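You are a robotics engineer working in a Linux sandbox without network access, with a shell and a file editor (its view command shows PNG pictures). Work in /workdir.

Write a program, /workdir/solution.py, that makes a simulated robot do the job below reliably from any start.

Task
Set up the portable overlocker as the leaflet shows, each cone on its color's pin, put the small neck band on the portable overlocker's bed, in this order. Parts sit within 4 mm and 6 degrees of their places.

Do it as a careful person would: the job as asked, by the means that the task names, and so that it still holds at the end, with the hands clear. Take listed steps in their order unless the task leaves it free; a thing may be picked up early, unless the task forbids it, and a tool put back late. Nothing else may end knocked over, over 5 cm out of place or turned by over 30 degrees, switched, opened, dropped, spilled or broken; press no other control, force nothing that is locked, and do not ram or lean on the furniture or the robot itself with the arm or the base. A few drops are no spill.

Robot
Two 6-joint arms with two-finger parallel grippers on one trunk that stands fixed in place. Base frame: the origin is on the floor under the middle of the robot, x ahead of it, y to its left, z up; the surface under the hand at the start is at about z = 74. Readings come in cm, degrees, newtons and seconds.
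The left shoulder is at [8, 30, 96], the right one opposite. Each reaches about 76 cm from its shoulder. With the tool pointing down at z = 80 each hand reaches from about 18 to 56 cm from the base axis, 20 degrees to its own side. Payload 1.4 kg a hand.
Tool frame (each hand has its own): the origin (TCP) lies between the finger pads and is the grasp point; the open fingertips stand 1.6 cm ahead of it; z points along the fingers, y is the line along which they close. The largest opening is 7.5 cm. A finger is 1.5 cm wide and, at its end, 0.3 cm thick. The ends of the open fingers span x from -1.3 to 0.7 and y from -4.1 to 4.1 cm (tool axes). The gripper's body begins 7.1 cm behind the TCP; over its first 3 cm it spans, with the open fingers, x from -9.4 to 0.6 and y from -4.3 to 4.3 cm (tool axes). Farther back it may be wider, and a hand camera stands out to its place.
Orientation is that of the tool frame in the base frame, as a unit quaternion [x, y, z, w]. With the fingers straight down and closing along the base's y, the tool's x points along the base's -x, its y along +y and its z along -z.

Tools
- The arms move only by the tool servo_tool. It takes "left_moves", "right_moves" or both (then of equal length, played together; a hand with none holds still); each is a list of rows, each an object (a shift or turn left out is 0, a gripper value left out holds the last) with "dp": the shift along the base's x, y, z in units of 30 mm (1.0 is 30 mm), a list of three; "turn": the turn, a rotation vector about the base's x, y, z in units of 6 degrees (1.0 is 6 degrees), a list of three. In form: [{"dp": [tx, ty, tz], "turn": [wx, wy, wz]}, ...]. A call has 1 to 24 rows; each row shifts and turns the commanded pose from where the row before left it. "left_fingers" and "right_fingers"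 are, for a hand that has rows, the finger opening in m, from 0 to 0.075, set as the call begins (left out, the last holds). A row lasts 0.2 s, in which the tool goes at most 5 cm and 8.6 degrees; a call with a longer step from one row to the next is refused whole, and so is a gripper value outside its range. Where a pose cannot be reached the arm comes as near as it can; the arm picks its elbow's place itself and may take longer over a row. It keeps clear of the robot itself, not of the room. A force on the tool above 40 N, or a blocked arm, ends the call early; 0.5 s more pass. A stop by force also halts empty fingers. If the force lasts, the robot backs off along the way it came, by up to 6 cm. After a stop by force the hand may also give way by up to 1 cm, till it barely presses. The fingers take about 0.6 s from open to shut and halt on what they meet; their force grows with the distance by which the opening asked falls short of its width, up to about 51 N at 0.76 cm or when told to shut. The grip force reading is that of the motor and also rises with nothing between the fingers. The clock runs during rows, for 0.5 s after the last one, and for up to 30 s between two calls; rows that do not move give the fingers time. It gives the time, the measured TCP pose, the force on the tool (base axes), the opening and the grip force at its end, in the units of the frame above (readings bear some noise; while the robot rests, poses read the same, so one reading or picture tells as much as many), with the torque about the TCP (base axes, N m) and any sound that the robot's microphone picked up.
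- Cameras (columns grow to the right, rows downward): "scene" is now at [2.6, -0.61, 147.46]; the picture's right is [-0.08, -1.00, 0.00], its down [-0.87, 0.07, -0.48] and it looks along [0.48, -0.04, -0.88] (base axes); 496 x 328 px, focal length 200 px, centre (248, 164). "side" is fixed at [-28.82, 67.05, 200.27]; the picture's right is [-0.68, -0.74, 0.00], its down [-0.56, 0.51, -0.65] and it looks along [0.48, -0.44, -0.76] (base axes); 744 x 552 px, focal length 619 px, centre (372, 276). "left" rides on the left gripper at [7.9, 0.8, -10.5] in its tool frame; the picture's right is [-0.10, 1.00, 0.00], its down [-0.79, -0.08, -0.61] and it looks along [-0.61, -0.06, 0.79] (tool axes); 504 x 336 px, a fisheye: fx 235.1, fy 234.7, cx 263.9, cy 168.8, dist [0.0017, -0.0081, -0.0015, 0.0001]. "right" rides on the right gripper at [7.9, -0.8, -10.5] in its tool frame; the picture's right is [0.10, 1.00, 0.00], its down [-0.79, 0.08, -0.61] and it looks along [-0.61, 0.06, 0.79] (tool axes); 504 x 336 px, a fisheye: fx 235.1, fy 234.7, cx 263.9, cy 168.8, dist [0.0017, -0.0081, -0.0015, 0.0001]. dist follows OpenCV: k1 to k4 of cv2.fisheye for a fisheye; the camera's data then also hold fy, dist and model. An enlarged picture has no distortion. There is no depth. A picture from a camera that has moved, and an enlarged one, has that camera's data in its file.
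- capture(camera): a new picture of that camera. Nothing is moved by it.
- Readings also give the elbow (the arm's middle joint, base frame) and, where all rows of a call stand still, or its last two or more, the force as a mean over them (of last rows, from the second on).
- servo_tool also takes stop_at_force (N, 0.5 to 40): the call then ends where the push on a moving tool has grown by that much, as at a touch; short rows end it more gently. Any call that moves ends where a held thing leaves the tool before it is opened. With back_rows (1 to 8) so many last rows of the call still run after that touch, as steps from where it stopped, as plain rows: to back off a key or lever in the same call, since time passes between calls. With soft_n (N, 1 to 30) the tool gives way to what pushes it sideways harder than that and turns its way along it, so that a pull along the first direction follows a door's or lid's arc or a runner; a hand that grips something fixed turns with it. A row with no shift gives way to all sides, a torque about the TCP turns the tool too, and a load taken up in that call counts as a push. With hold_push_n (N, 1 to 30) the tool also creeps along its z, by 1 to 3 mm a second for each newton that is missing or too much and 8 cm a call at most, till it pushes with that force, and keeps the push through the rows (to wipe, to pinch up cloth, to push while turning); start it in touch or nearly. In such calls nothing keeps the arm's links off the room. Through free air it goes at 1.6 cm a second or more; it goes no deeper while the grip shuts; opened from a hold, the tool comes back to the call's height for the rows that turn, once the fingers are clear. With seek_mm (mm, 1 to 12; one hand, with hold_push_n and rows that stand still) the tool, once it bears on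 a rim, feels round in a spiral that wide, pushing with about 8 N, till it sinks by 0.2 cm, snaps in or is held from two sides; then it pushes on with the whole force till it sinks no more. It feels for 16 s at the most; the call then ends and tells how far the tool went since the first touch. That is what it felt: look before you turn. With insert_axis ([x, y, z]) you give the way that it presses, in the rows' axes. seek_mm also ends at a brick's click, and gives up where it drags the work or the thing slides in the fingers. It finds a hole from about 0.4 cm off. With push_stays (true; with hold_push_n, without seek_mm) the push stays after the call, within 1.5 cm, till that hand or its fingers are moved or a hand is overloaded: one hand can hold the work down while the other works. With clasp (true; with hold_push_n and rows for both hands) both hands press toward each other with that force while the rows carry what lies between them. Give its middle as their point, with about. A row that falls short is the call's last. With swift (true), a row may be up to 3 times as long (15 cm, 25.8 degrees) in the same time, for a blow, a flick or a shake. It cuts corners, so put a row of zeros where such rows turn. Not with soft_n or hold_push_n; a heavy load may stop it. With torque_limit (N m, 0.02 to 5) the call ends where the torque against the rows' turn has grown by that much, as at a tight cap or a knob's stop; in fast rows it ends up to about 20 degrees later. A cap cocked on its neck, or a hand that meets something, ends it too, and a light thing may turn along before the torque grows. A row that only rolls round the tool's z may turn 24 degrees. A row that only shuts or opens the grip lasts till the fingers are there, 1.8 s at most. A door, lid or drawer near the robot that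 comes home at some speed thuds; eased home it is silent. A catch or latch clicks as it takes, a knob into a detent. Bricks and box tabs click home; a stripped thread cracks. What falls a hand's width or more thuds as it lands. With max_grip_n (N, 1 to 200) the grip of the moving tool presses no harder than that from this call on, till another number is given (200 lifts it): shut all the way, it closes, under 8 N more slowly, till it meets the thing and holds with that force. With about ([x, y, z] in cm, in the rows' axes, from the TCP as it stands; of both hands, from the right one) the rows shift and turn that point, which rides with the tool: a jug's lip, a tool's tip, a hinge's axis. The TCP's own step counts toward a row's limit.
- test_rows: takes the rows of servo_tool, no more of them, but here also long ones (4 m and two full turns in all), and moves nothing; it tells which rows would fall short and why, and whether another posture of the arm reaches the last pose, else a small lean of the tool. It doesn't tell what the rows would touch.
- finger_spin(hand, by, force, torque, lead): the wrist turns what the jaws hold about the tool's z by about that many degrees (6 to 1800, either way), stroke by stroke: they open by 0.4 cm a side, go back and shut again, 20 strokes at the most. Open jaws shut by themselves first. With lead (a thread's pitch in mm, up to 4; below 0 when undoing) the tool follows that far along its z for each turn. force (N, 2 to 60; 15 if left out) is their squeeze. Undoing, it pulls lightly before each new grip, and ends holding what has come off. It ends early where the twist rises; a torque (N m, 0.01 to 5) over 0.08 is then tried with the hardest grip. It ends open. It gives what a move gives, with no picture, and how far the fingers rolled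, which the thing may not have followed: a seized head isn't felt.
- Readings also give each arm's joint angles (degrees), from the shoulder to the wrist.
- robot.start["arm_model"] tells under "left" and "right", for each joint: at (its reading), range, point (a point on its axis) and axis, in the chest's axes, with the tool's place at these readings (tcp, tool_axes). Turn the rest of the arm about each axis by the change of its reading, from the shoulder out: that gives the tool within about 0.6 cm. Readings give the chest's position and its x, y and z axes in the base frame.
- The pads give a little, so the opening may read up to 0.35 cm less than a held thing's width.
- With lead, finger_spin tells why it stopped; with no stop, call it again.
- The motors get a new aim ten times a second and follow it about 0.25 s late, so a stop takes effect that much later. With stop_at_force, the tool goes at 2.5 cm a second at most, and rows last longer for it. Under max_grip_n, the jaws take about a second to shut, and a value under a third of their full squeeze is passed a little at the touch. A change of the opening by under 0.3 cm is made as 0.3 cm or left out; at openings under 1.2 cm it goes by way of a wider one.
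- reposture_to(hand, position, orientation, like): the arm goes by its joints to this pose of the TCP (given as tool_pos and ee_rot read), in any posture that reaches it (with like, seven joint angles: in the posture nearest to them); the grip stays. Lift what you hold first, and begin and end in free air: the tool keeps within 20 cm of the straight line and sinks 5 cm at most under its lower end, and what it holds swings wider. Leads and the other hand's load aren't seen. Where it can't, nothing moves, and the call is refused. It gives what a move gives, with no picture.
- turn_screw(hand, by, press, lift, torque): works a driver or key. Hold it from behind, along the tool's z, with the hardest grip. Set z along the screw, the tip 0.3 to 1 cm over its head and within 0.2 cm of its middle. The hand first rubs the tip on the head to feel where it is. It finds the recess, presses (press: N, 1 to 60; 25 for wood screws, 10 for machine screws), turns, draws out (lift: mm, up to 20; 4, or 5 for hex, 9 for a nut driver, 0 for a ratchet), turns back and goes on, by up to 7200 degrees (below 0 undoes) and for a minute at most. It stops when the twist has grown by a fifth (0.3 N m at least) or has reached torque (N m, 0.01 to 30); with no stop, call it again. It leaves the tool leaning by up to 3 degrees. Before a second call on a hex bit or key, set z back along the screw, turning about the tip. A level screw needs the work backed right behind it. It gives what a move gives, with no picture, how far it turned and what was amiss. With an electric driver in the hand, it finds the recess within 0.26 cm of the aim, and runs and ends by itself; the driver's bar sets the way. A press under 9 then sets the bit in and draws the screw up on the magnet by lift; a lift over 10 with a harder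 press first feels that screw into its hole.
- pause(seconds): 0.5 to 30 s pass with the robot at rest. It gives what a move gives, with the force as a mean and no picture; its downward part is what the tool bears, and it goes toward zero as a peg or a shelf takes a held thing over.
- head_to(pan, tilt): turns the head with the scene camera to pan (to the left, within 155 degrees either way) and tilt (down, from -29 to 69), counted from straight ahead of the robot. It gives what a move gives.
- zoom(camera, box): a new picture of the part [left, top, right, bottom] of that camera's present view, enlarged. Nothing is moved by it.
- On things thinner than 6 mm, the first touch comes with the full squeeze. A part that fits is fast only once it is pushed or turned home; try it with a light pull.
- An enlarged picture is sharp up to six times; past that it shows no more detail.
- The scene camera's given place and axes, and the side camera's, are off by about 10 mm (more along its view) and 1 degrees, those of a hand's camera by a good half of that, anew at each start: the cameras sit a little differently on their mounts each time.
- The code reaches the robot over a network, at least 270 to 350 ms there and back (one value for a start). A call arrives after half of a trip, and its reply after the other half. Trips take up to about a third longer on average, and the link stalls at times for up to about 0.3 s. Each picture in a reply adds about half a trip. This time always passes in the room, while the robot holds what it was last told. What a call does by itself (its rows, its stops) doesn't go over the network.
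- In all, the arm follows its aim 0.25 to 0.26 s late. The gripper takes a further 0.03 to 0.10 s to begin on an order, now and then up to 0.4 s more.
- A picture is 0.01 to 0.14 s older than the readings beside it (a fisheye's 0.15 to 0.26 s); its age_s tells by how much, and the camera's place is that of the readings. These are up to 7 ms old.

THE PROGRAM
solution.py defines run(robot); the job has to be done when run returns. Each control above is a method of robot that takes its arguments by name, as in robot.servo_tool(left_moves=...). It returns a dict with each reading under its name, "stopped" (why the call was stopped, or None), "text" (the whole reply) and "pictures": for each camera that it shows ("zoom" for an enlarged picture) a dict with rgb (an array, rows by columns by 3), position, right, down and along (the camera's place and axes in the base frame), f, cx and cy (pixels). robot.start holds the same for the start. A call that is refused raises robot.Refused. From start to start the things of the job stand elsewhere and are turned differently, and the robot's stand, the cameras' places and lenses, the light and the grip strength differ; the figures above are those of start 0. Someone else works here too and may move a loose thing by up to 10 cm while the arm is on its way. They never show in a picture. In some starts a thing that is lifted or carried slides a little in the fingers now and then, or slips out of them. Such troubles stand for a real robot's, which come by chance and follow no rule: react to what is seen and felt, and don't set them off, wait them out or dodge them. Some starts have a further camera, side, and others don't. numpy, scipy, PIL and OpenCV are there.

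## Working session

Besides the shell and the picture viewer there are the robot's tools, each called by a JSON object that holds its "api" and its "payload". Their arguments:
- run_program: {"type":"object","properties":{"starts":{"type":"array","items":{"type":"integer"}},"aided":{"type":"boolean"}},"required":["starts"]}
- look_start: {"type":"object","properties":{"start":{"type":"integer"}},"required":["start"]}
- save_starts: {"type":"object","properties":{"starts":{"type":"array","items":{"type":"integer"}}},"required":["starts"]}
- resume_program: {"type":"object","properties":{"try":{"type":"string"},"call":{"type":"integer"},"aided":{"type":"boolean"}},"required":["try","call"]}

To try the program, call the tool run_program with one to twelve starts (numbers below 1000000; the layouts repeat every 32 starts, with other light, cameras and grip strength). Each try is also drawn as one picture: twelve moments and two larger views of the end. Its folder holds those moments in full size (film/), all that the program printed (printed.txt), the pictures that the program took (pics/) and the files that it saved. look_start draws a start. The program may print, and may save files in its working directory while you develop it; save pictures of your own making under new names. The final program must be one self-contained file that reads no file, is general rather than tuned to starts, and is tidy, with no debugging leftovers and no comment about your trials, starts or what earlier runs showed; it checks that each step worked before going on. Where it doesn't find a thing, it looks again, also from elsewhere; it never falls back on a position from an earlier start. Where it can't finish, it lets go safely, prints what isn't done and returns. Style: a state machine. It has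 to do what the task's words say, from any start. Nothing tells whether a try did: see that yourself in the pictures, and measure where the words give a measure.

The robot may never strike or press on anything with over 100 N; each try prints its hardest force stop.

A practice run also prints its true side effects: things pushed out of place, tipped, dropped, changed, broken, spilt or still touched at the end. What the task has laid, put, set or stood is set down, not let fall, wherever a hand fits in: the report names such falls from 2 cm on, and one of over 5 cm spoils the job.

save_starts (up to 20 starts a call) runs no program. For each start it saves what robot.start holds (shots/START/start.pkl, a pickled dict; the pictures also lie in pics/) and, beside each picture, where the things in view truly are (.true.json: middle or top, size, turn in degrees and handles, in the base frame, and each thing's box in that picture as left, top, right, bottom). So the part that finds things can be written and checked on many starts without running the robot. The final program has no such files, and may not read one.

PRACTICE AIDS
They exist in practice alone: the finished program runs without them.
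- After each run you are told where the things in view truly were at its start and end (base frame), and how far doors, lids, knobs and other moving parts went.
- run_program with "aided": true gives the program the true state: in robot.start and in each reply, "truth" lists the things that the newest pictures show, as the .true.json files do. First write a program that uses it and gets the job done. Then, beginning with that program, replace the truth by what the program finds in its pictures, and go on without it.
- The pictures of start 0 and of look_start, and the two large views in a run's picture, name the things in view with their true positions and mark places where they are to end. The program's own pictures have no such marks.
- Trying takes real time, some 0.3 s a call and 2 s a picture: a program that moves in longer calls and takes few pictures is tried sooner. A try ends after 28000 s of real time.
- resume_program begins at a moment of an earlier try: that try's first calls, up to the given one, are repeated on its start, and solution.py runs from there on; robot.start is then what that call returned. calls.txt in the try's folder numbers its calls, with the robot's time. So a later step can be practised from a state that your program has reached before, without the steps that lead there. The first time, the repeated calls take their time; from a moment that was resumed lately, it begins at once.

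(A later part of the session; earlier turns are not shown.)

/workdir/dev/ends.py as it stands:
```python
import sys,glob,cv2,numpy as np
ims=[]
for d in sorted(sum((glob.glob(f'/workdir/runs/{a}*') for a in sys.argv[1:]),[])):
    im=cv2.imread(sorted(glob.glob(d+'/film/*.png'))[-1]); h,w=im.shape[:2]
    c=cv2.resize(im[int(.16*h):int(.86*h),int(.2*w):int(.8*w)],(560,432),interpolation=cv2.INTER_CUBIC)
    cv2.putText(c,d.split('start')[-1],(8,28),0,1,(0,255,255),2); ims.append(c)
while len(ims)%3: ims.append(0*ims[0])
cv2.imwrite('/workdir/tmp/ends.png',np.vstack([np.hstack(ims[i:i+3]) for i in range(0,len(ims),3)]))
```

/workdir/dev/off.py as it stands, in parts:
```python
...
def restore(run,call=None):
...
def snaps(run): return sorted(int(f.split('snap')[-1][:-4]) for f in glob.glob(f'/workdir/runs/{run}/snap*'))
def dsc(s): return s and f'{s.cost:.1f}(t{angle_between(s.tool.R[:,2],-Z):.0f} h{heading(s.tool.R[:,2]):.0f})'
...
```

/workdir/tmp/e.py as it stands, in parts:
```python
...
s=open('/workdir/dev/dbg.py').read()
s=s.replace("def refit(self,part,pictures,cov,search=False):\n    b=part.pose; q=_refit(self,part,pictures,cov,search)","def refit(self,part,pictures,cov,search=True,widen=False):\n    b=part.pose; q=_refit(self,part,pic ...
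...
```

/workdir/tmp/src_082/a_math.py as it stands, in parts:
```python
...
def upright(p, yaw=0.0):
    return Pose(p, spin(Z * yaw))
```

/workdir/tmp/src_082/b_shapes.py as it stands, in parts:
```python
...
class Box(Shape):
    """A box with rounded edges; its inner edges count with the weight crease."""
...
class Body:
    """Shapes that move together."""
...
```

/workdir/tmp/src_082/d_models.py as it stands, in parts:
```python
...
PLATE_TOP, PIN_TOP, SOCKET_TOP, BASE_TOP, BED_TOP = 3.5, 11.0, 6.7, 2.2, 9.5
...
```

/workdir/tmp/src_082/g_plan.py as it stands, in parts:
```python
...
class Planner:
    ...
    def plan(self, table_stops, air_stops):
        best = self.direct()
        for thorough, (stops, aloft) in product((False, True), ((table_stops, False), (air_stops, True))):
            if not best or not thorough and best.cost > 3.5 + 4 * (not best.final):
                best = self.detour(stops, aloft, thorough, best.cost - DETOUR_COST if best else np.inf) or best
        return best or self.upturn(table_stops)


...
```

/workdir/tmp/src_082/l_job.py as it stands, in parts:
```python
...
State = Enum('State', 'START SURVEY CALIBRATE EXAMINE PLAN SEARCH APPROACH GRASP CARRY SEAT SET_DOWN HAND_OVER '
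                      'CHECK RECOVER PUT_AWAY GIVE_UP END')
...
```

```bash
cd /workdir; cat >tmp/t7.py <<'E'
__name__='x'
exec(open('/workdir/dev/off.py').read())
for d in sorted(glob.glob('/workdir/runs/06[4-8]*')+glob.glob('/workdir/runs/07[01]*'))[int(sys.argv[1])::2]:
    run=os.path.basename(d)
    for c in snaps(run):
        job=restore(run,c)
        if sum(not s.part for s in job.steps)!=1 or job.held: continue
        res=[]
        for seat in ((-11.2,-17.4),(-10.6,-17.4),(-10.6,-17.1)):
            job=restore(run,c); h=job.hands
            h.__dict__.setdefault('trunk',Body([Box((-9, 15.5), (-45, 45), (60, 84))]))
            job.steps[-1].seat=upright((*seat,BED_TOP),90)
            try: st=job.plan(); l=job.leg; s=f"{l.cost:.1f} {l.arm.name[0]} {dsc(l.place)} {'' if l.final else 'air' if l.taker else 'table'}" if st in(State.APPROACH,State.CARRY) else st.name
            except Setback as e: s=str(e)
            res.append(s)
        print(run[9:],' | '.join(res),flush=True); break
E
(python tmp/t7.py 0 >tmp/o0 2>&1 & python tmp/t7.py 1 >tmp/o1 2>&1; wait); cat tmp/o0 tmp/o1; cat src/g_plan.py | sed -n 1,100p
```

```text
139 3.0 r 1.5(t10 h90)  | 3.9 r 2.5(t10 h-90)  | 3.8 r 2.4(t0 h0) 
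143 3.1 r 1.5(t10 h90)  | 4.6 r 3.1(t10 h90)  | 4.6 r 3.1(t10 h90) 
149 2.6 r 1.7(t0 h0)  | 3.7 r 2.5(t30 h90)  | 3.4 r 2.5(t0 h0) 
127 2.3 r 1.6(t10 h90)  | 3.5 r 2.4(t30 h90)  | 3.1 r 2.4(t0 h0) 
147 2.5 r 1.5(t10 h90)  | 3.8 r 2.7(t0 h0)  | 3.4 r 2.3(t0 h0) 
151 2.4 r 1.5(t10 h90)  | 3.6 r 2.5(t30 h90)  | 3.3 r 2.5(t0 h0) 
153 2.5 r 1.5(t10 h90)  | 3.7 r 2.7(t0 h0)  | 3.3 r 2.4(t0 h0) 
155 2.5 r 1.5(t10 h89)  | 3.7 r 2.7(t0 h0)  | 3.8 r 2.8(t0 h0) 
157 2.4 r 1.5(t10 h89)  | 4.0 r 3.1(t10 h89)  | 4.0 r 3.1(t10 h89) 
171 2.3 r 1.5(t10 h91)  | 3.5 r 2.8(t0 h0)  | 3.1 r 2.4(t0 h0) 
175 2.3 r 1.5(t10 h90)  | 3.9 r 3.1(t10 h90)  | 3.9 r 3.1(t10 h90) 
180 2.5 r 1.5(t10 h90)  | 3.8 r 2.7(t0 h0)  | 3.4 r 2.3(t0 h0) 
141 2.4 r 1.5(t10 h90)  | 3.6 r 2.7(t0 h0)  | 3.2 r 2.3(t0 h0) 
146 2.4 r 1.6(t10 h90)  | 2.6 r 1.7(t10 h-90)  | 2.6 r 1.8(t10 h-90) 
150 no way to bring the neck band to its place | no way to bring the neck band to its place | no way to bring the neck band to its place
145 2.6 r 1.5(t10 h89)  | 4.2 r 3.1(t10 h89)  | 4.1 r 3.1(t10 h89) 
152 2.7 r 1.5(t10 h90)  | 3.9 r 2.7(t0 h0)  | 3.5 r 2.3(t0 h0) 
154 2.4 r 1.6(t10 h89)  | 3.5 r 2.4(t30 h89)  | 3.2 r 2.4(t0 h0) 
156 2.7 r 1.5(t10 h90)  | 3.9 r 2.7(t0 h0)  | 4.3 r 3.1(t10 h90) 
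158 2.4 r 1.5(t10 h90)  | 3.6 r 2.7(t0 h0)  | 3.3 r 2.3(t0 h0) 
173 2.4 r 1.5(t10 h89)  | 4.0 r 3.1(t10 h89)  | 4.0 r 3.1(t10 h89) 
178 2.5 r 1.6(t10 h90)  | 3.7 r 2.4(t30 h90)  | 4.1 r 3.1(t10 h90) 
181 2.3 r 1.5(t10 h90)  | 3.6 r 2.6(t30 h90)  | 3.3 r 2.5(t0 h0) 


# --------------------------------------------------------------------------- planning

FAR = 3.0  # clearance beyond this counts for nothing


class Reach:
    """One arm's geometry: its true tool pose is its reading plus error modes whose sizes are learnt on the way."""

    def __init__(self, side):
        self.side, self.disfavour = side, 0.0  # the extra cost of an arm that has had setbacks with the present part
        count = Posture(side, np.zeros(6)).error_modes().shape[-1]
        self.errors, self.doubt = np.r_[USUAL_SAG, np.zeros(count - 2)], np.eye(count)

    def true_poses(self, posture):
        twists = posture.error_modes() @ self.errors
        return posture.p + twists[:, :3], spins(twists[:, 3:]) @ posture.R

    def joints_to(self, p, R):
        """The joint readings at which the tool truly has these poses, and their room to their limits."""
        joints, room = joints_for(self.side, p, R)
        for _ in range(2):
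            twists = Posture(self.side, joints).error_modes() @ self.errors
            joints, room = joints_for(self.side, p - twists[:, :3], spins(-twists[:, 3:]) @ R)
        return joints, room

    def balls(self, joints, opening, load=None):
        """Centres and radii of the links, the hand and the points of its load, for each row of joints."""
        posture = Posture(self.side, joints)
        p, R = self.true_poses(posture)
        hand = hand_balls(self.side, round(opening, 1))
        if load is not None:
            hand = np.vstack([hand, np.c_[load, np.zeros(len(load))]])
        centres = p[:, None] + hand[:, :3] @ R.transpose(0, 2, 1)
        return np.concatenate([posture.link_balls(), centres], 1), np.r_[LINK_RADII, hand[:, 3]]

    def body(self, joints, opening):
        """The arm as an obstacle to the other one."""
        centres, radii = self.balls(joints, opening)
        chosen = radii > 0.35
        return Body([Balls(centres[0, chosen], radii[chosen] + 1.0)])

    def clearance(self, joints, opening, obstacles, load=None, part=None):
        """The least gap to the obstacles and the arm's own foot; a part may lie closer, between the fingers."""
        centres, radii = self.balls(joints, opening, load)
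        posture = Posture(self.side, joints)
        points, sizes = centres.reshape(-1, 3), np.tile(radii, len(centres))
        distances = sizes + FAR
        for body in obstacles:
            body.limit(points, distances)
        if part is not None:
            own = sizes + FAR
            part.limit(points, own)
            distances = np.minimum(distances, own + np.where(sizes < 0.7, 0.5, 0))
        gaps = (distances - sizes).reshape(len(centres), -1).min(1)
        foot = np.tile(arm_base(self.side), (len(centres), 1, 1))
        own = np.concatenate([foot, foot - 7 * Z, centres[:, :3]], 1)
        hand = np.arange(len(radii)) >= len(LINK_RADII) - 5
        apart = np.linalg.norm(centres[:, hand, None] - own[:, None], axis=-1) - radii[hand, None] - 6.0
        radius = ((posture.wrist - arm_base(self.side)) * posture.outward).sum(1)
        return np.min([gaps, apart.min((1, 2)), radius - 9], axis=0)


class Site:
    """A tool pose at a part, with the way by which the open hand comes or leaves."""

    def __init__(self, tool, way, cost):
        self.tool, self.way, self.cost = tool, way, cost


APPROACH = 7.0


def best_site(reach, kind, grasp, pose, rise, obstacles, leaving):
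    """The best way to have the grasp on a part at this pose, such that it can rise by so much in the hand."""
    frames = pose.R @ kind.symmetries
    p, R = pose.p + frames @ grasp.pose.p, frames @ grasp.pose.R
    if joints_for(reach.side, p, R)[1].max() < -8:
        return None
    joints, room = reach.joints_to(p, R)
    raised, raised_room = reach.joints_to(p + rise * Z, R)
    room = np.minimum(room, raised_room)
    keep = np.flatnonzero(room > 1)
    if not len(keep):
        return None
    part, swept = kind.body.at(pose), [Body(kind.play, pose)] if leaving and grasp.shy else []
    gap = reach.clearance(joints[keep], grasp.opening, obstacles, part=part)
    keep, gap = keep[gap > 0.1], gap[gap > 0.1]
    if not len(keep):
        return None
    p, R, joints, raised, room = p[keep], R[keep], joints[keep], raised[keep], room[keep]
    for share in (0.3, 0.65, 1.0):
        gap = np.minimum(gap, reach.clearance(joints + share * (raised - joints), grasp.width, obstacles) - 0.2 * share)
    strain = 0.6 * (joints[:, 4] / 80) ** 2 + 0.3 * (joints[:, 5] / 110) ** 2 + 0.8 * ramp(raised[:, 2], 52, 30) ** 2
    best = None
    for way in (-R[:, :, 2], unit(Z - R[:, :, 2]), np.tile(Z, (len(p), 1))):
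        away_room = reach.joints_to(p + APPROACH * way, R)[1]
        least = gap
        for share in (0.15, 0.35, 0.65, 1.0):
```

{"api": "run_program", "payload": {"starts": [216,217,218,219,220,221]}}

```text
start 216: the program ran to its end; ended at 1063 s after 644 calls; force stops 0; side effects: none; picture: runs/083_start216/film.png
truly, at the start (base frame, cm): cone holder middle [27.5, 32.8, 76.5], turned 90.0 degrees; thread cone middle [51.5, 24.0, 80.4], turned 90.0 degrees; cone holder middle [27.5, 24.2, 76.5], turned 90.0 degrees; thread cone middle [42.8, 32.9, 80.4], turned 88.0 degrees; cone holder middle [34.5, 32.8, 76.5], turned 90.0 degrees; thread cone middle [55.1, 34.7, 80.4], turned -145.0 degrees; cone holder middle [34.5, 24.2, 76.5], turned 90.0 degrees; thread cone middle [42.5, 24.0, 80.4], turned 90.0 degrees; thread tree middle [51.6, -39.5, 89.0], turned 4.0 degrees; bed extension middle [50.5, -24.6, 78.4], turned -86.0 degrees; trim catcher middle [56.8, -31.8, 76.8], turned -161.0 degrees; small neck band middle [31.5, -29.3, 74.2], its own corners [[28.0, -37.2, 74.1], [34.6, -37.3, 74.1], [34.9, -37.2, 74.2], [28.3, -37.2, 74.3]], 55% lying open; portable overlocker's bed top [31.7, -3.3, 83.5], turned 0.0 degrees; cone board middle [40.0, 28.5, 75.1], turned -90.0 degrees; fittings board middle [51.0, -31.8, 76.0], turned -86.0 degrees; grey cardigan middle [54.5, 50.9, 76.8], its own corners (two of the hem, then the upper outer ends) [[55.3, 58.3, 74.3], [61.5, 43.0, 74.3], [54.4, 45.4, 74.5], [48.8, 51.1, 74.2]], the middle of its top edge [60.3, 53.6, 74.2], 16% lying open
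truly, at the end (base frame, cm): cone holder middle [37.6, 13.7, 79.2], turned 58.0 degrees; thread cone middle [30.7, 13.7, 83.5], turned 70.0 degrees; cone holder middle [30.6, 13.7, 79.2], turned 89.0 degrees; thread cone middle [37.7, 13.5, 83.5], turned 51.0 degrees; cone holder middle [55.0, 13.7, 79.2], turned 59.0 degrees; thread cone middle [48.1, 13.7, 83.5], turned -176.0 degrees; cone holder middle [48.0, 13.7, 79.2], turned 81.0 degrees; thread cone middle [55.1, 13.6, 83.5], turned 80.0 degrees; thread tree middle [42.7, 14.0, 91.7], turned 0.0 degrees; bed extension middle [29.6, -3.3, 79.8], turned 1.0 degrees; trim catcher middle [52.4, -16.2, 77.2], turned -180.0 degrees; small neck band middle [30.7, -2.3, 84.3], its own corners [[33.6, 5.3, 83.6], [27.0, 5.4, 83.6], [27.3, 4.7, 84.3], [33.5, 5.4, 83.7]], 50% lying open; portable overlocker's bed top [31.7, -3.3, 83.5], turned 0.0 degrees
all done

start 217: the program ran to its end; ended at 1039 s after 610 calls; force stops 0; side effects: none; picture: runs/083_start217/film.png
truly, at the start (base frame, cm): cone holder middle [32.5, 27.8, 76.5], turned 90.0 degrees; thread cone middle [69.5, 19.0, 76.3], turned 89.0 degrees; cone holder middle [32.5, 19.2, 76.5], turned 90.0 degrees; thread cone middle [47.5, 28.0, 80.4], turned 90.0 degrees; cone holder middle [42.7, 36.8, 75.7], turned -168.0 degrees; thread cone middle [59.4, 29.0, 80.4], turned 63.0 degrees; cone holder middle [39.5, 19.2, 76.5], turned 90.0 degrees; thread cone middle [47.5, 19.0, 80.4], turned 90.0 degrees; thread tree middle [55.2, -45.0, 89.0], turned -4.0 degrees; bed extension middle [56.2, -30.0, 78.4], turned -94.0 degrees; trim catcher middle [55.6, -38.2, 76.8], turned -4.0 degrees; small neck band middle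 [36.5, -34.3, 74.2], its own corners [[33.0, -42.2, 74.1], [39.6, -42.3, 74.1], [39.9, -42.2, 74.2], [33.3, -42.2, 74.3]], 55% lying open; portable overlocker's bed top [36.7, -8.3, 83.5], turned 0.0 degrees; cone board middle [45.0, 23.5, 75.1], turned -90.0 degrees; grey cardigan middle [59.5, 45.9, 76.8], its own corners (two of the hem, then the upper outer ends) [[60.3, 53.3, 74.3], [66.5, 38.0, 74.3], [59.4, 40.4, 74.5], [53.8, 46.1, 74.2]], the middle of its top edge [65.3, 48.6, 74.2], 16% lying open; orange shorts middle [57.5, -59.5, 78.2], its own corners (two of the hem, then the upper outer ends) [[52.7, -56.7, 74.1], [56.1, -65.1, 74.1], [61.3, -61.9, 74.4], [61.2, -57.0, 74.1]], the middle of its top edge [64.9, -57.5, 74.2], 19% lying open
truly, at the end (base frame, cm): cone holder middle [35.5, 8.7, 79.2], turned 75.0 degrees; thread cone middle [35.6, 8.7, 83.5], turned 3.0 degrees; cone holder middle [42.6, 8.7, 79.2], turned 86.0 degrees; thread cone middle [42.6, 8.6, 83.5], turned 66.0 degrees; cone holder middle [59.9, 8.7, 79.2], turned 162.0 degrees; thread cone middle [53.1, 8.7, 83.5], turned 54.0 degrees; cone holder middle [53.0, 8.7, 79.2], turned 76.0 degrees; thread cone middle [60.0, 8.5, 83.5], turned 81.0 degrees; thread tree middle [47.8, 8.7, 91.7], turned 1.0 degrees; bed extension middle [34.6, -8.3, 79.8], turned 0.0 degrees; trim catcher middle [57.4, -21.2, 77.2], turned 0.0 degrees; small neck band middle [36.5, -8.1, 84.2], its own corners [[36.2, 0.0, 83.6], [30.4, -3.1, 83.4], [34.6, -0.2, 83.7], [41.2, -0.5, 83.6]], 61% lying open; portable overlocker's bed top [36.7, -8.3, 83.5], turned 0.0 degrees
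all done

start 218: the program ran to its end; ended at 1096 s after 660 calls; force stops 0; side effects: none; picture: runs/083_start218/film.png
truly, at the start (base frame, cm): cone holder middle [32.5, 27.8, 76.5], turned 90.0 degrees; thread cone middle [65.1, 18.0, 79.6], turned 112.0 degrees; cone holder middle [32.5, 19.2, 76.5], turned 90.0 degrees; thread cone middle [47.5, 28.0, 80.4], turned 90.0 degrees; cone holder middle [32.6, 36.5, 75.7], turned 68.0 degrees; thread cone middle [64.4, 29.6, 79.6], turned 78.0 degrees; cone holder middle [39.5, 19.2, 76.5], turned 90.0 degrees; thread cone middle [47.5, 19.0, 80.4], turned 90.0 degrees; thread tree middle [58.5, -47.5, 89.0], turned -4.0 degrees; bed extension middle [59.5, -32.6, 78.4], turned -94.0 degrees; trim catcher middle [58.9, -40.8, 76.8], turned -4.0 degrees; small neck band middle [36.5, -34.3, 74.2], its own corners [[33.0, -42.2, 74.1], [39.6, -42.3, 74.1], [39.9, -42.2, 74.2], [33.3, -42.2, 74.3]], 55% lying open; portable overlocker's bed top [36.7, -8.3, 83.5], turned 0.0 degrees; cone board middle [45.0, 23.5, 75.1], turned -90.0 degrees; fittings board middle [59.0, -39.8, 76.0], turned -94.0 degrees; grey cardigan middle [59.5, 45.9, 76.8], its own corners (two of the hem, then the upper outer ends) [[60.3, 53.3, 74.3], [66.5, 38.0, 74.3], [59.4, 40.4, 74.5], [53.8, 46.1, 74.2]], the middle of its top edge [65.3, 48.6, 74.2], 16% lying open
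truly, at the end (base frame, cm): cone holder middle [52.9, 8.7, 79.2], turned 71.0 degrees; thread cone middle [35.5, 8.6, 83.5], turned 85.0 degrees; cone holder middle [42.5, 8.6, 79.2], turned 85.0 degrees; thread cone middle [42.5, 8.6, 83.5], turned 64.0 degrees; cone holder middle [35.5, 8.7, 79.2], turned 37.0 degrees; thread cone middle [53.0, 8.6, 83.5], turned 80.0 degrees; cone holder middle [60.0, 8.7, 79.2], turned 49.0 degrees; thread cone middle [60.1, 8.5, 83.5], turned 81.0 degrees; thread tree middle [47.6, 8.7, 91.7], turned 0.0 degrees; bed extension middle [34.6, -8.3, 79.8], turned 0.0 degrees; trim catcher middle [57.4, -21.2, 77.2], turned 0.0 degrees; small neck band middle [35.1, -7.2, 84.0], its own corners [[32.9, 1.1, 83.6], [29.9, -3.1, 81.7], [32.6, 0.4, 83.8], [39.2, 0.7, 83.6]], 66% lying open; portable overlocker's bed top [36.7, -8.3, 83.5], turned 0.0 degrees
all done

start 219: the program ran to its end; ended at 1171 s after 694 calls; force stops 0; side effects: none; picture: runs/083_start219/film.png
truly, at the start (base frame, cm): cone holder middle [32.5, 27.8, 76.5], turned 90.0 degrees; thread cone middle [55.3, 19.7, 80.4], turned -49.0 degrees; cone holder middle [32.5, 19.2, 76.5], turned 90.0 degrees; thread cone middle [48.6, 30.8, 80.4], turned -136.0 degrees; cone holder middle [36.5, 36.8, 75.7], turned 10.0 degrees; thread cone middle [66.1, 17.1, 79.6], turned 1.0 degrees; cone holder middle [39.5, 19.2, 76.5], turned 90.0 degrees; thread cone middle [47.5, 19.0, 80.4], turned 90.0 degrees; thread tree middle [59.2, -46.0, 89.0], turned 4.0 degrees; bed extension middle [58.2, -31.1, 78.4], turned -86.0 degrees; trim catcher middle [58.8, -39.3, 76.8], turned 4.0 degrees; small neck band middle [36.5, -34.3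, 74.2], its own corners [[33.0, -42.2, 74.1], [39.6, -42.3, 74.1], [39.9, -42.2, 74.2], [33.3, -42.2, 74.3]], 55% lying open; portable overlocker's bed top [36.7, -8.3, 83.5], turned 0.0 degrees; cone board middle [45.0, 23.5, 75.1], turned -90.0 degrees; fittings board middle [58.7, -38.3, 76.0], turned -86.0 degrees; grey cardigan middle [59.5, 45.9, 76.8], its own corners (two of the hem, then the upper outer ends) [[60.3, 53.3, 74.3], [66.5, 38.0, 74.3], [59.4, 40.4, 74.5], [53.8, 46.1, 74.2]], the middle of its top edge [65.3, 48.6, 74.2], 16% lying open
truly, at the end (base frame, cm): cone holder middle [42.5, 8.6, 79.2], turned 79.0 degrees; thread cone middle [35.7, 8.6, 83.5], turned -73.0 degrees; cone holder middle [35.5, 8.7, 79.2], turned 94.0 degrees; thread cone middle [42.7, 8.6, 83.5], turned -168.0 degrees; cone holder middle [53.0, 8.7, 79.2], turned -20.0 degrees; thread cone middle [52.9, 8.5, 83.5], turned 11.0 degrees; cone holder middle [60.0, 8.7, 79.2], turned 90.0 degrees; thread cone middle [60.1, 8.7, 83.5], turned 81.0 degrees; thread tree middle [47.7, 8.8, 91.7], turned 0.0 degrees; bed extension middle [34.6, -8.3, 79.8], turned 0.0 degrees; trim catcher middle [57.4, -21.2, 77.2], turned 0.0 degrees; small neck band middle [36.4, -8.6, 84.4], its own corners [[39.1, -0.9, 83.6], [32.5, -1.6, 83.6], [32.5, -1.4, 83.7], [38.8, -0.6, 83.8]], 50% lying open; portable overlocker's bed top [36.7, -8.3, 83.5], turned 0.0 degrees
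all done

start 220: the program ran to its end; ended at 1110 s after 640 calls; force stops 0; side effects: none; picture: runs/083_start220/film.png
truly, at the start (base frame, cm): cone holder middle [22.6, 38.7, 76.5], turned 90.0 degrees; thread cone middle [60.8, 35.0, 76.3], turned 83.0 degrees; cone holder middle [22.5, 30.1, 76.5], turned 90.0 degrees; thread cone middle [37.6, 38.9, 80.4], turned 90.0 degrees; cone holder middle [28.9, 42.8, 76.4], turned -86.0 degrees; thread cone middle [47.7, 39.9, 80.4], turned -130.0 degrees; cone holder middle [29.5, 30.1, 76.5], turned 90.0 degrees; thread cone middle [37.5, 29.9, 80.4], turned 90.0 degrees; thread tree middle [49.0, -35.2, 89.0], turned 2.0 degrees; bed extension middle [48.6, -20.2, 78.4], turned -88.0 degrees; trim catcher middle [48.9, -28.4, 76.8], turned 2.0 degrees; small neck band middle [26.5, -24.3, 74.2], its own corners [[23.0, -32.2, 74.1], [29.6, -32.3, 74.1], [29.9, -32.2, 74.2], [23.3, -32.2, 74.3]], 55% lying open; portable overlocker's bed top [26.7, 1.7, 83.5], turned 0.0 degrees; fittings board middle [48.8, -27.4, 76.0], turned -88.0 degrees; grey cardigan middle [49.5, 55.9, 76.8], its own corners (two of the hem, then the upper outer ends) [[50.3, 63.3, 74.3], [56.5, 48.0, 74.3], [49.4, 50.4, 74.5], [43.8, 56.1, 74.2]], the middle of its top edge [55.3, 58.6, 74.2], 16% lying open; orange shorts middle [47.5, -49.5, 78.2], its own corners (two of the hem, then the upper outer ends) [[42.7, -46.7, 74.1], [46.1, -55.1, 74.1], [51.3, -51.9, 74.4], [51.2, -47.0, 74.1]], the middle of its top edge [54.9, -47.5, 74.2], 19% lying open
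truly, at the end (base frame, cm): cone holder middle [32.5, 18.7, 79.2], turned 70.0 degrees; thread cone middle [25.5, 18.7, 83.5], turned -26.0 degrees; cone holder middle [25.5, 18.7, 79.2], turned 99.0 degrees; thread cone middle [32.6, 18.6, 83.5], turned 54.0 degrees; cone holder middle [43.0, 18.7, 79.2], turned -151.0 degrees; thread cone middle [42.9, 18.6, 83.5], turned -165.0 degrees; cone holder middle [49.9, 18.6, 79.2], turned 120.0 degrees; thread cone middle [50.1, 18.6, 83.5], turned 80.0 degrees; thread tree middle [37.7, 18.8, 91.7], turned 1.0 degrees; bed extension middle [24.5, 1.7, 79.8], turned 0.0 degrees; trim catcher middle [47.4, -11.2, 77.2], turned 180.0 degrees; small neck band middle [25.7, 1.3, 84.4], its own corners [[22.6, -5.6, 83.6], [29.2, -6.0, 83.6], [32.2, -3.9, 83.6], [26.2, -6.6, 83.6]], 53% lying open; portable overlocker's bed top [26.7, 1.7, 83.5], turned 0.0 degrees
all done

start 221: the program ran to its end; ended at 1181 s after 736 calls; force stops 0; side effects: none; picture: runs/083_start221/film.png
truly, at the start (base frame, cm): cone holder middle [32.5, 37.8, 76.5], turned 90.0 degrees; thread cone middle [56.5, 29.0, 80.4], turned 90.0 degrees; cone holder middle [32.5, 29.2, 76.5], turned 90.0 degrees; thread cone middle [47.5, 38.0, 80.4], turned 90.0 degrees; cone holder middle [36.2, 46.9, 75.7], turned -145.0 degrees; thread cone middle [66.3, 36.9, 79.6], turned -130.0 degrees; cone holder middle [39.5, 29.2, 76.5], turned 90.0 degrees; thread cone middle [47.5, 29.0, 80.4], turned 90.0 degrees; thread tree middle [56.4, -35.4, 89.0], turned -6.0 degrees; bed extension middle [57.9, -20.5, 78.4], turned -96.0 degrees; trim catcher middle [57.1, -28.6, 76.8], turned -6.0 degrees; small neck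 band middle [36.5, -24.3, 74.2], its own corners [[33.0, -32.2, 74.1], [39.6, -32.3, 74.1], [39.9, -32.2, 74.2], [33.3, -32.2, 74.3]], 55% lying open; portable overlocker's bed top [36.7, 1.7, 83.5], turned 0.0 degrees; fittings board middle [57.2, -27.7, 76.0], turned -96.0 degrees; orange shorts middle [57.5, -49.5, 78.2], its own corners (two of the hem, then the upper outer ends) [[52.7, -46.7, 74.1], [56.1, -55.1, 74.1], [61.3, -51.9, 74.4], [61.2, -47.0, 74.1]], the middle of its top edge [64.9, -47.5, 74.2], 19% lying open; cone board middle [45.0, 33.5, 75.1], turned -90.0 degrees
truly, at the end (base frame, cm): cone holder middle [35.6, 18.7, 79.2], turned 51.0 degrees; thread cone middle [35.7, 18.6, 83.5], turned 70.0 degrees; cone holder middle [42.6, 18.7, 79.2], turned 69.0 degrees; thread cone middle [42.7, 18.5, 83.5], turned 60.0 degrees; cone holder middle [52.9, 18.7, 79.2], turned 174.0 degrees; thread cone middle [53.1, 18.6, 83.5], turned -158.0 degrees; cone holder middle [59.9, 18.7, 79.2], turned 79.0 degrees; thread cone middle [60.1, 18.6, 83.5], turned 74.0 degrees; thread tree middle [47.8, 18.7, 91.7], turned 0.0 degrees; bed extension middle [34.5, 1.7, 79.8], turned 0.0 degrees; trim catcher middle [57.4, -11.2, 77.2], turned 0.0 degrees; small neck band middle [37.4, 1.2, 84.2], its own corners [[32.9, -6.1, 83.6], [39.5, -6.9, 83.6], [43.2, -5.3, 83.6], [36.7, -6.8, 83.7]], 59% lying open; portable overlocker's bed top [36.7, 1.7, 83.5], turned 0.0 degrees
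all done
```

```bash
cd /workdir; md5sum solution.py; python dev/ends.py 083
```

```text
e096d89716abc956fd81a662884a6dca  solution.py
```

View /workdir/tmp/ends.png

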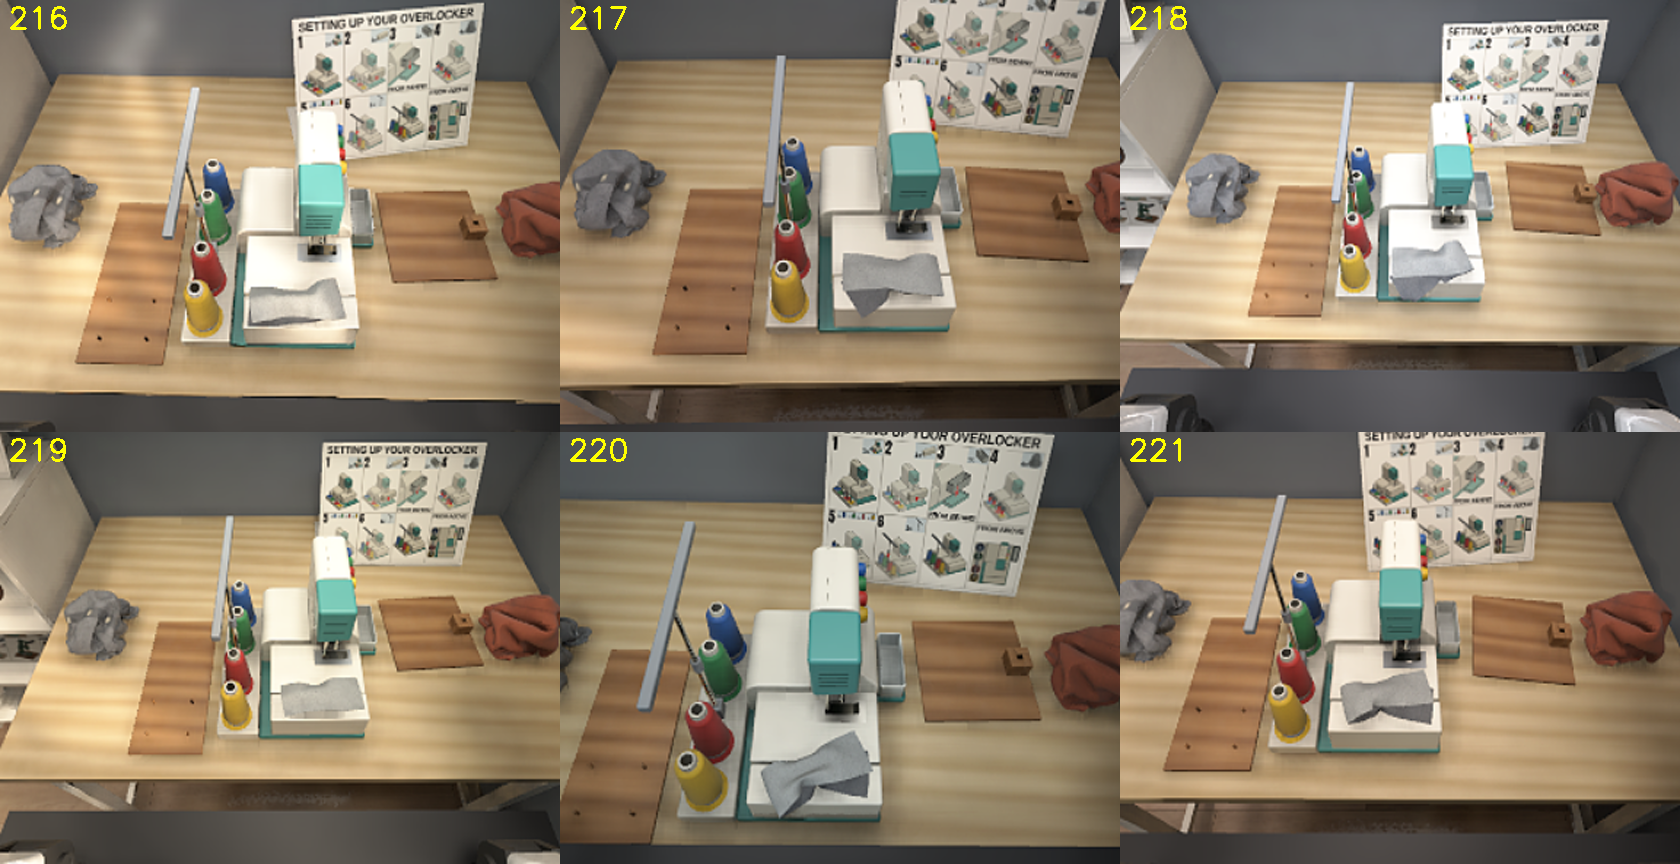

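```bash
cd /workdir; tail -42 runs/083_start218/calls.txt | tr '\n' ';'; for s in 083_start218 083_start220 083_start217 082_start211; do ls runs/$s/pics/*right.png | sort -t/ -k4 -n | tail -7 | tr '\n' ' '; echo; done; cat dev/mont.py
```

```text
619 1018.0 s zoom;620 1018.5 s zoom;621 1019.0 s zoom;622 1022.1 s servo_tool;623 1026.8 s servo_tool;624 1027.2 s capture;625 1028.7 s pause;626 1029.1 s capture;627 1032.5 s servo_tool;628 1032.9 s capture;629 1034.4 s pause;630 1034.8 s capture;631 1036.7 s servo_tool;632 1041.5 s servo_tool;633 1044.8 s servo_tool;634 1048.3 s servo_tool;635 1050.8 s servo_tool;636 1051.1 s capture;637 1052.6 s pause;638 1053.0 s capture;639 1058.4 s servo_tool;640 1063.5 s servo_tool;641 1063.9 s capture;642 1065.4 s pause;643 1065.8 s capture;644 1067.3 s servo_tool;645 1068.5 s servo_tool;646 1069.8 s servo_tool;647 1071.1 s servo_tool;648 1076.8 s servo_tool;649 1082.1 s servo_tool;650 1084.0 s servo_tool;651 1086.0 s servo_tool;652 1091.8 s servo_tool;653 1092.2 s zoom;654 1092.8 s capture;655 1093.3 s zoom;656 1093.9 s zoom;657 1094.4 s zoom;658 1095.0 s zoom;659 1095.5 s zoom;660 1096.0 s zoom;runs/083_start218/pics/675_right.png runs/083_start218/pics/677_right.png runs/083_start218/pics/679_right.png runs/083_start218/pics/685_right.png runs/083_start218/pics/687_right.png runs/083_start218/pics/690_right.png runs/083_start218/pics/692_right.png 
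runs/083_start220/pics/656_right.png runs/083_start220/pics/658_right.png runs/083_start220/pics/660_right.png runs/083_start220/pics/666_right.png runs/083_start220/pics/668_right.png runs/083_start220/pics/671_right.png runs/083_start220/pics/673_right.png 
runs/083_start217/pics/622_right.png runs/083_start217/pics/625_right.png runs/083_start217/pics/627_right.png runs/083_start217/pics/633_right.png runs/083_start217/pics/635_right.png runs/083_start217/pics/638_right.png runs/083_start217/pics/640_right.png 
runs/082_start211/pics/568_right.png runs/082_start211/pics/570_right.png runs/082_start211/pics/572_right.png runs/082_start211/pics/578_right.png runs/082_start211/pics/580_right.png runs/082_start211/pics/582_right.png runs/082_start211/pics/584_right.png 
import sys,cv2,numpy as np
def mont(files,out,cols=2,scale=1.0,crop=None,labels=None):
    ims=[]
    for i,f in enumerate(files):
        im=cv2.imread(f) if isinstance(f,str) else f
        if im is None: im=np.zeros((100,100,3),np.uint8)
        if crop: im=im[crop[1]:crop[3],crop[0]:crop[2]]
        im=cv2.resize(im,None,fx=scale,fy=scale,interpolation=cv2.INTER_CUBIC if scale>1 else cv2.INTER_AREA)
        lab=labels[i] if labels else (f[-32:] if isinstance(f,str) else str(i))
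        cv2.putText(im,lab,(3,12),cv2.FONT_HERSHEY_SIMPLEX,0.4,(0,255,255),1)
        ims.append(im)
    h=max(i.shape[0] for i in ims);w=max(i.shape[1] for i in ims)
    rows=(len(ims)+cols-1)//cols
    M=np.zeros((rows*h,cols*w,3),np.uint8)
    for k,i in enumerate(ims):
        M[k//cols*h:k//cols*h+i.shape[0],k%cols*w:k%cols*w+i.shape[1]]=i
    cv2.imwrite(out,M)
if __name__=='__main__':
    mont(sys.argv[4:],sys.argv[1],int(sys.argv[2]),float(sys.argv[3]))
```

```bash
cd /workdir/runs; python ../dev/mont.py ../tmp/m.png 4 0.8 083_start218/pics/{679,687,692}_right.png 083_start218/pics/693_zoom.png 083_start220/pics/{660,668,673}_right.png 083_start220/pics/674_zoom.png 082_start211/pics/{572,580,584}_right.png 082_start211/pics/585_zoom.png
```

```text
[ WARN:0@0.027] global loadsave.cpp:275 findDecoder imread_('083_start218/pics/693_zoom.png'): can't open/read file: check file path/integrity
[ WARN:0@0.046] global loadsave.cpp:275 findDecoder imread_('083_start220/pics/674_zoom.png'): can't open/read file: check file path/integrity
[ WARN:0@0.062] global loadsave.cpp:275 findDecoder imread_('082_start211/pics/585_zoom.png'): can't open/read file: check file path/integrity
```

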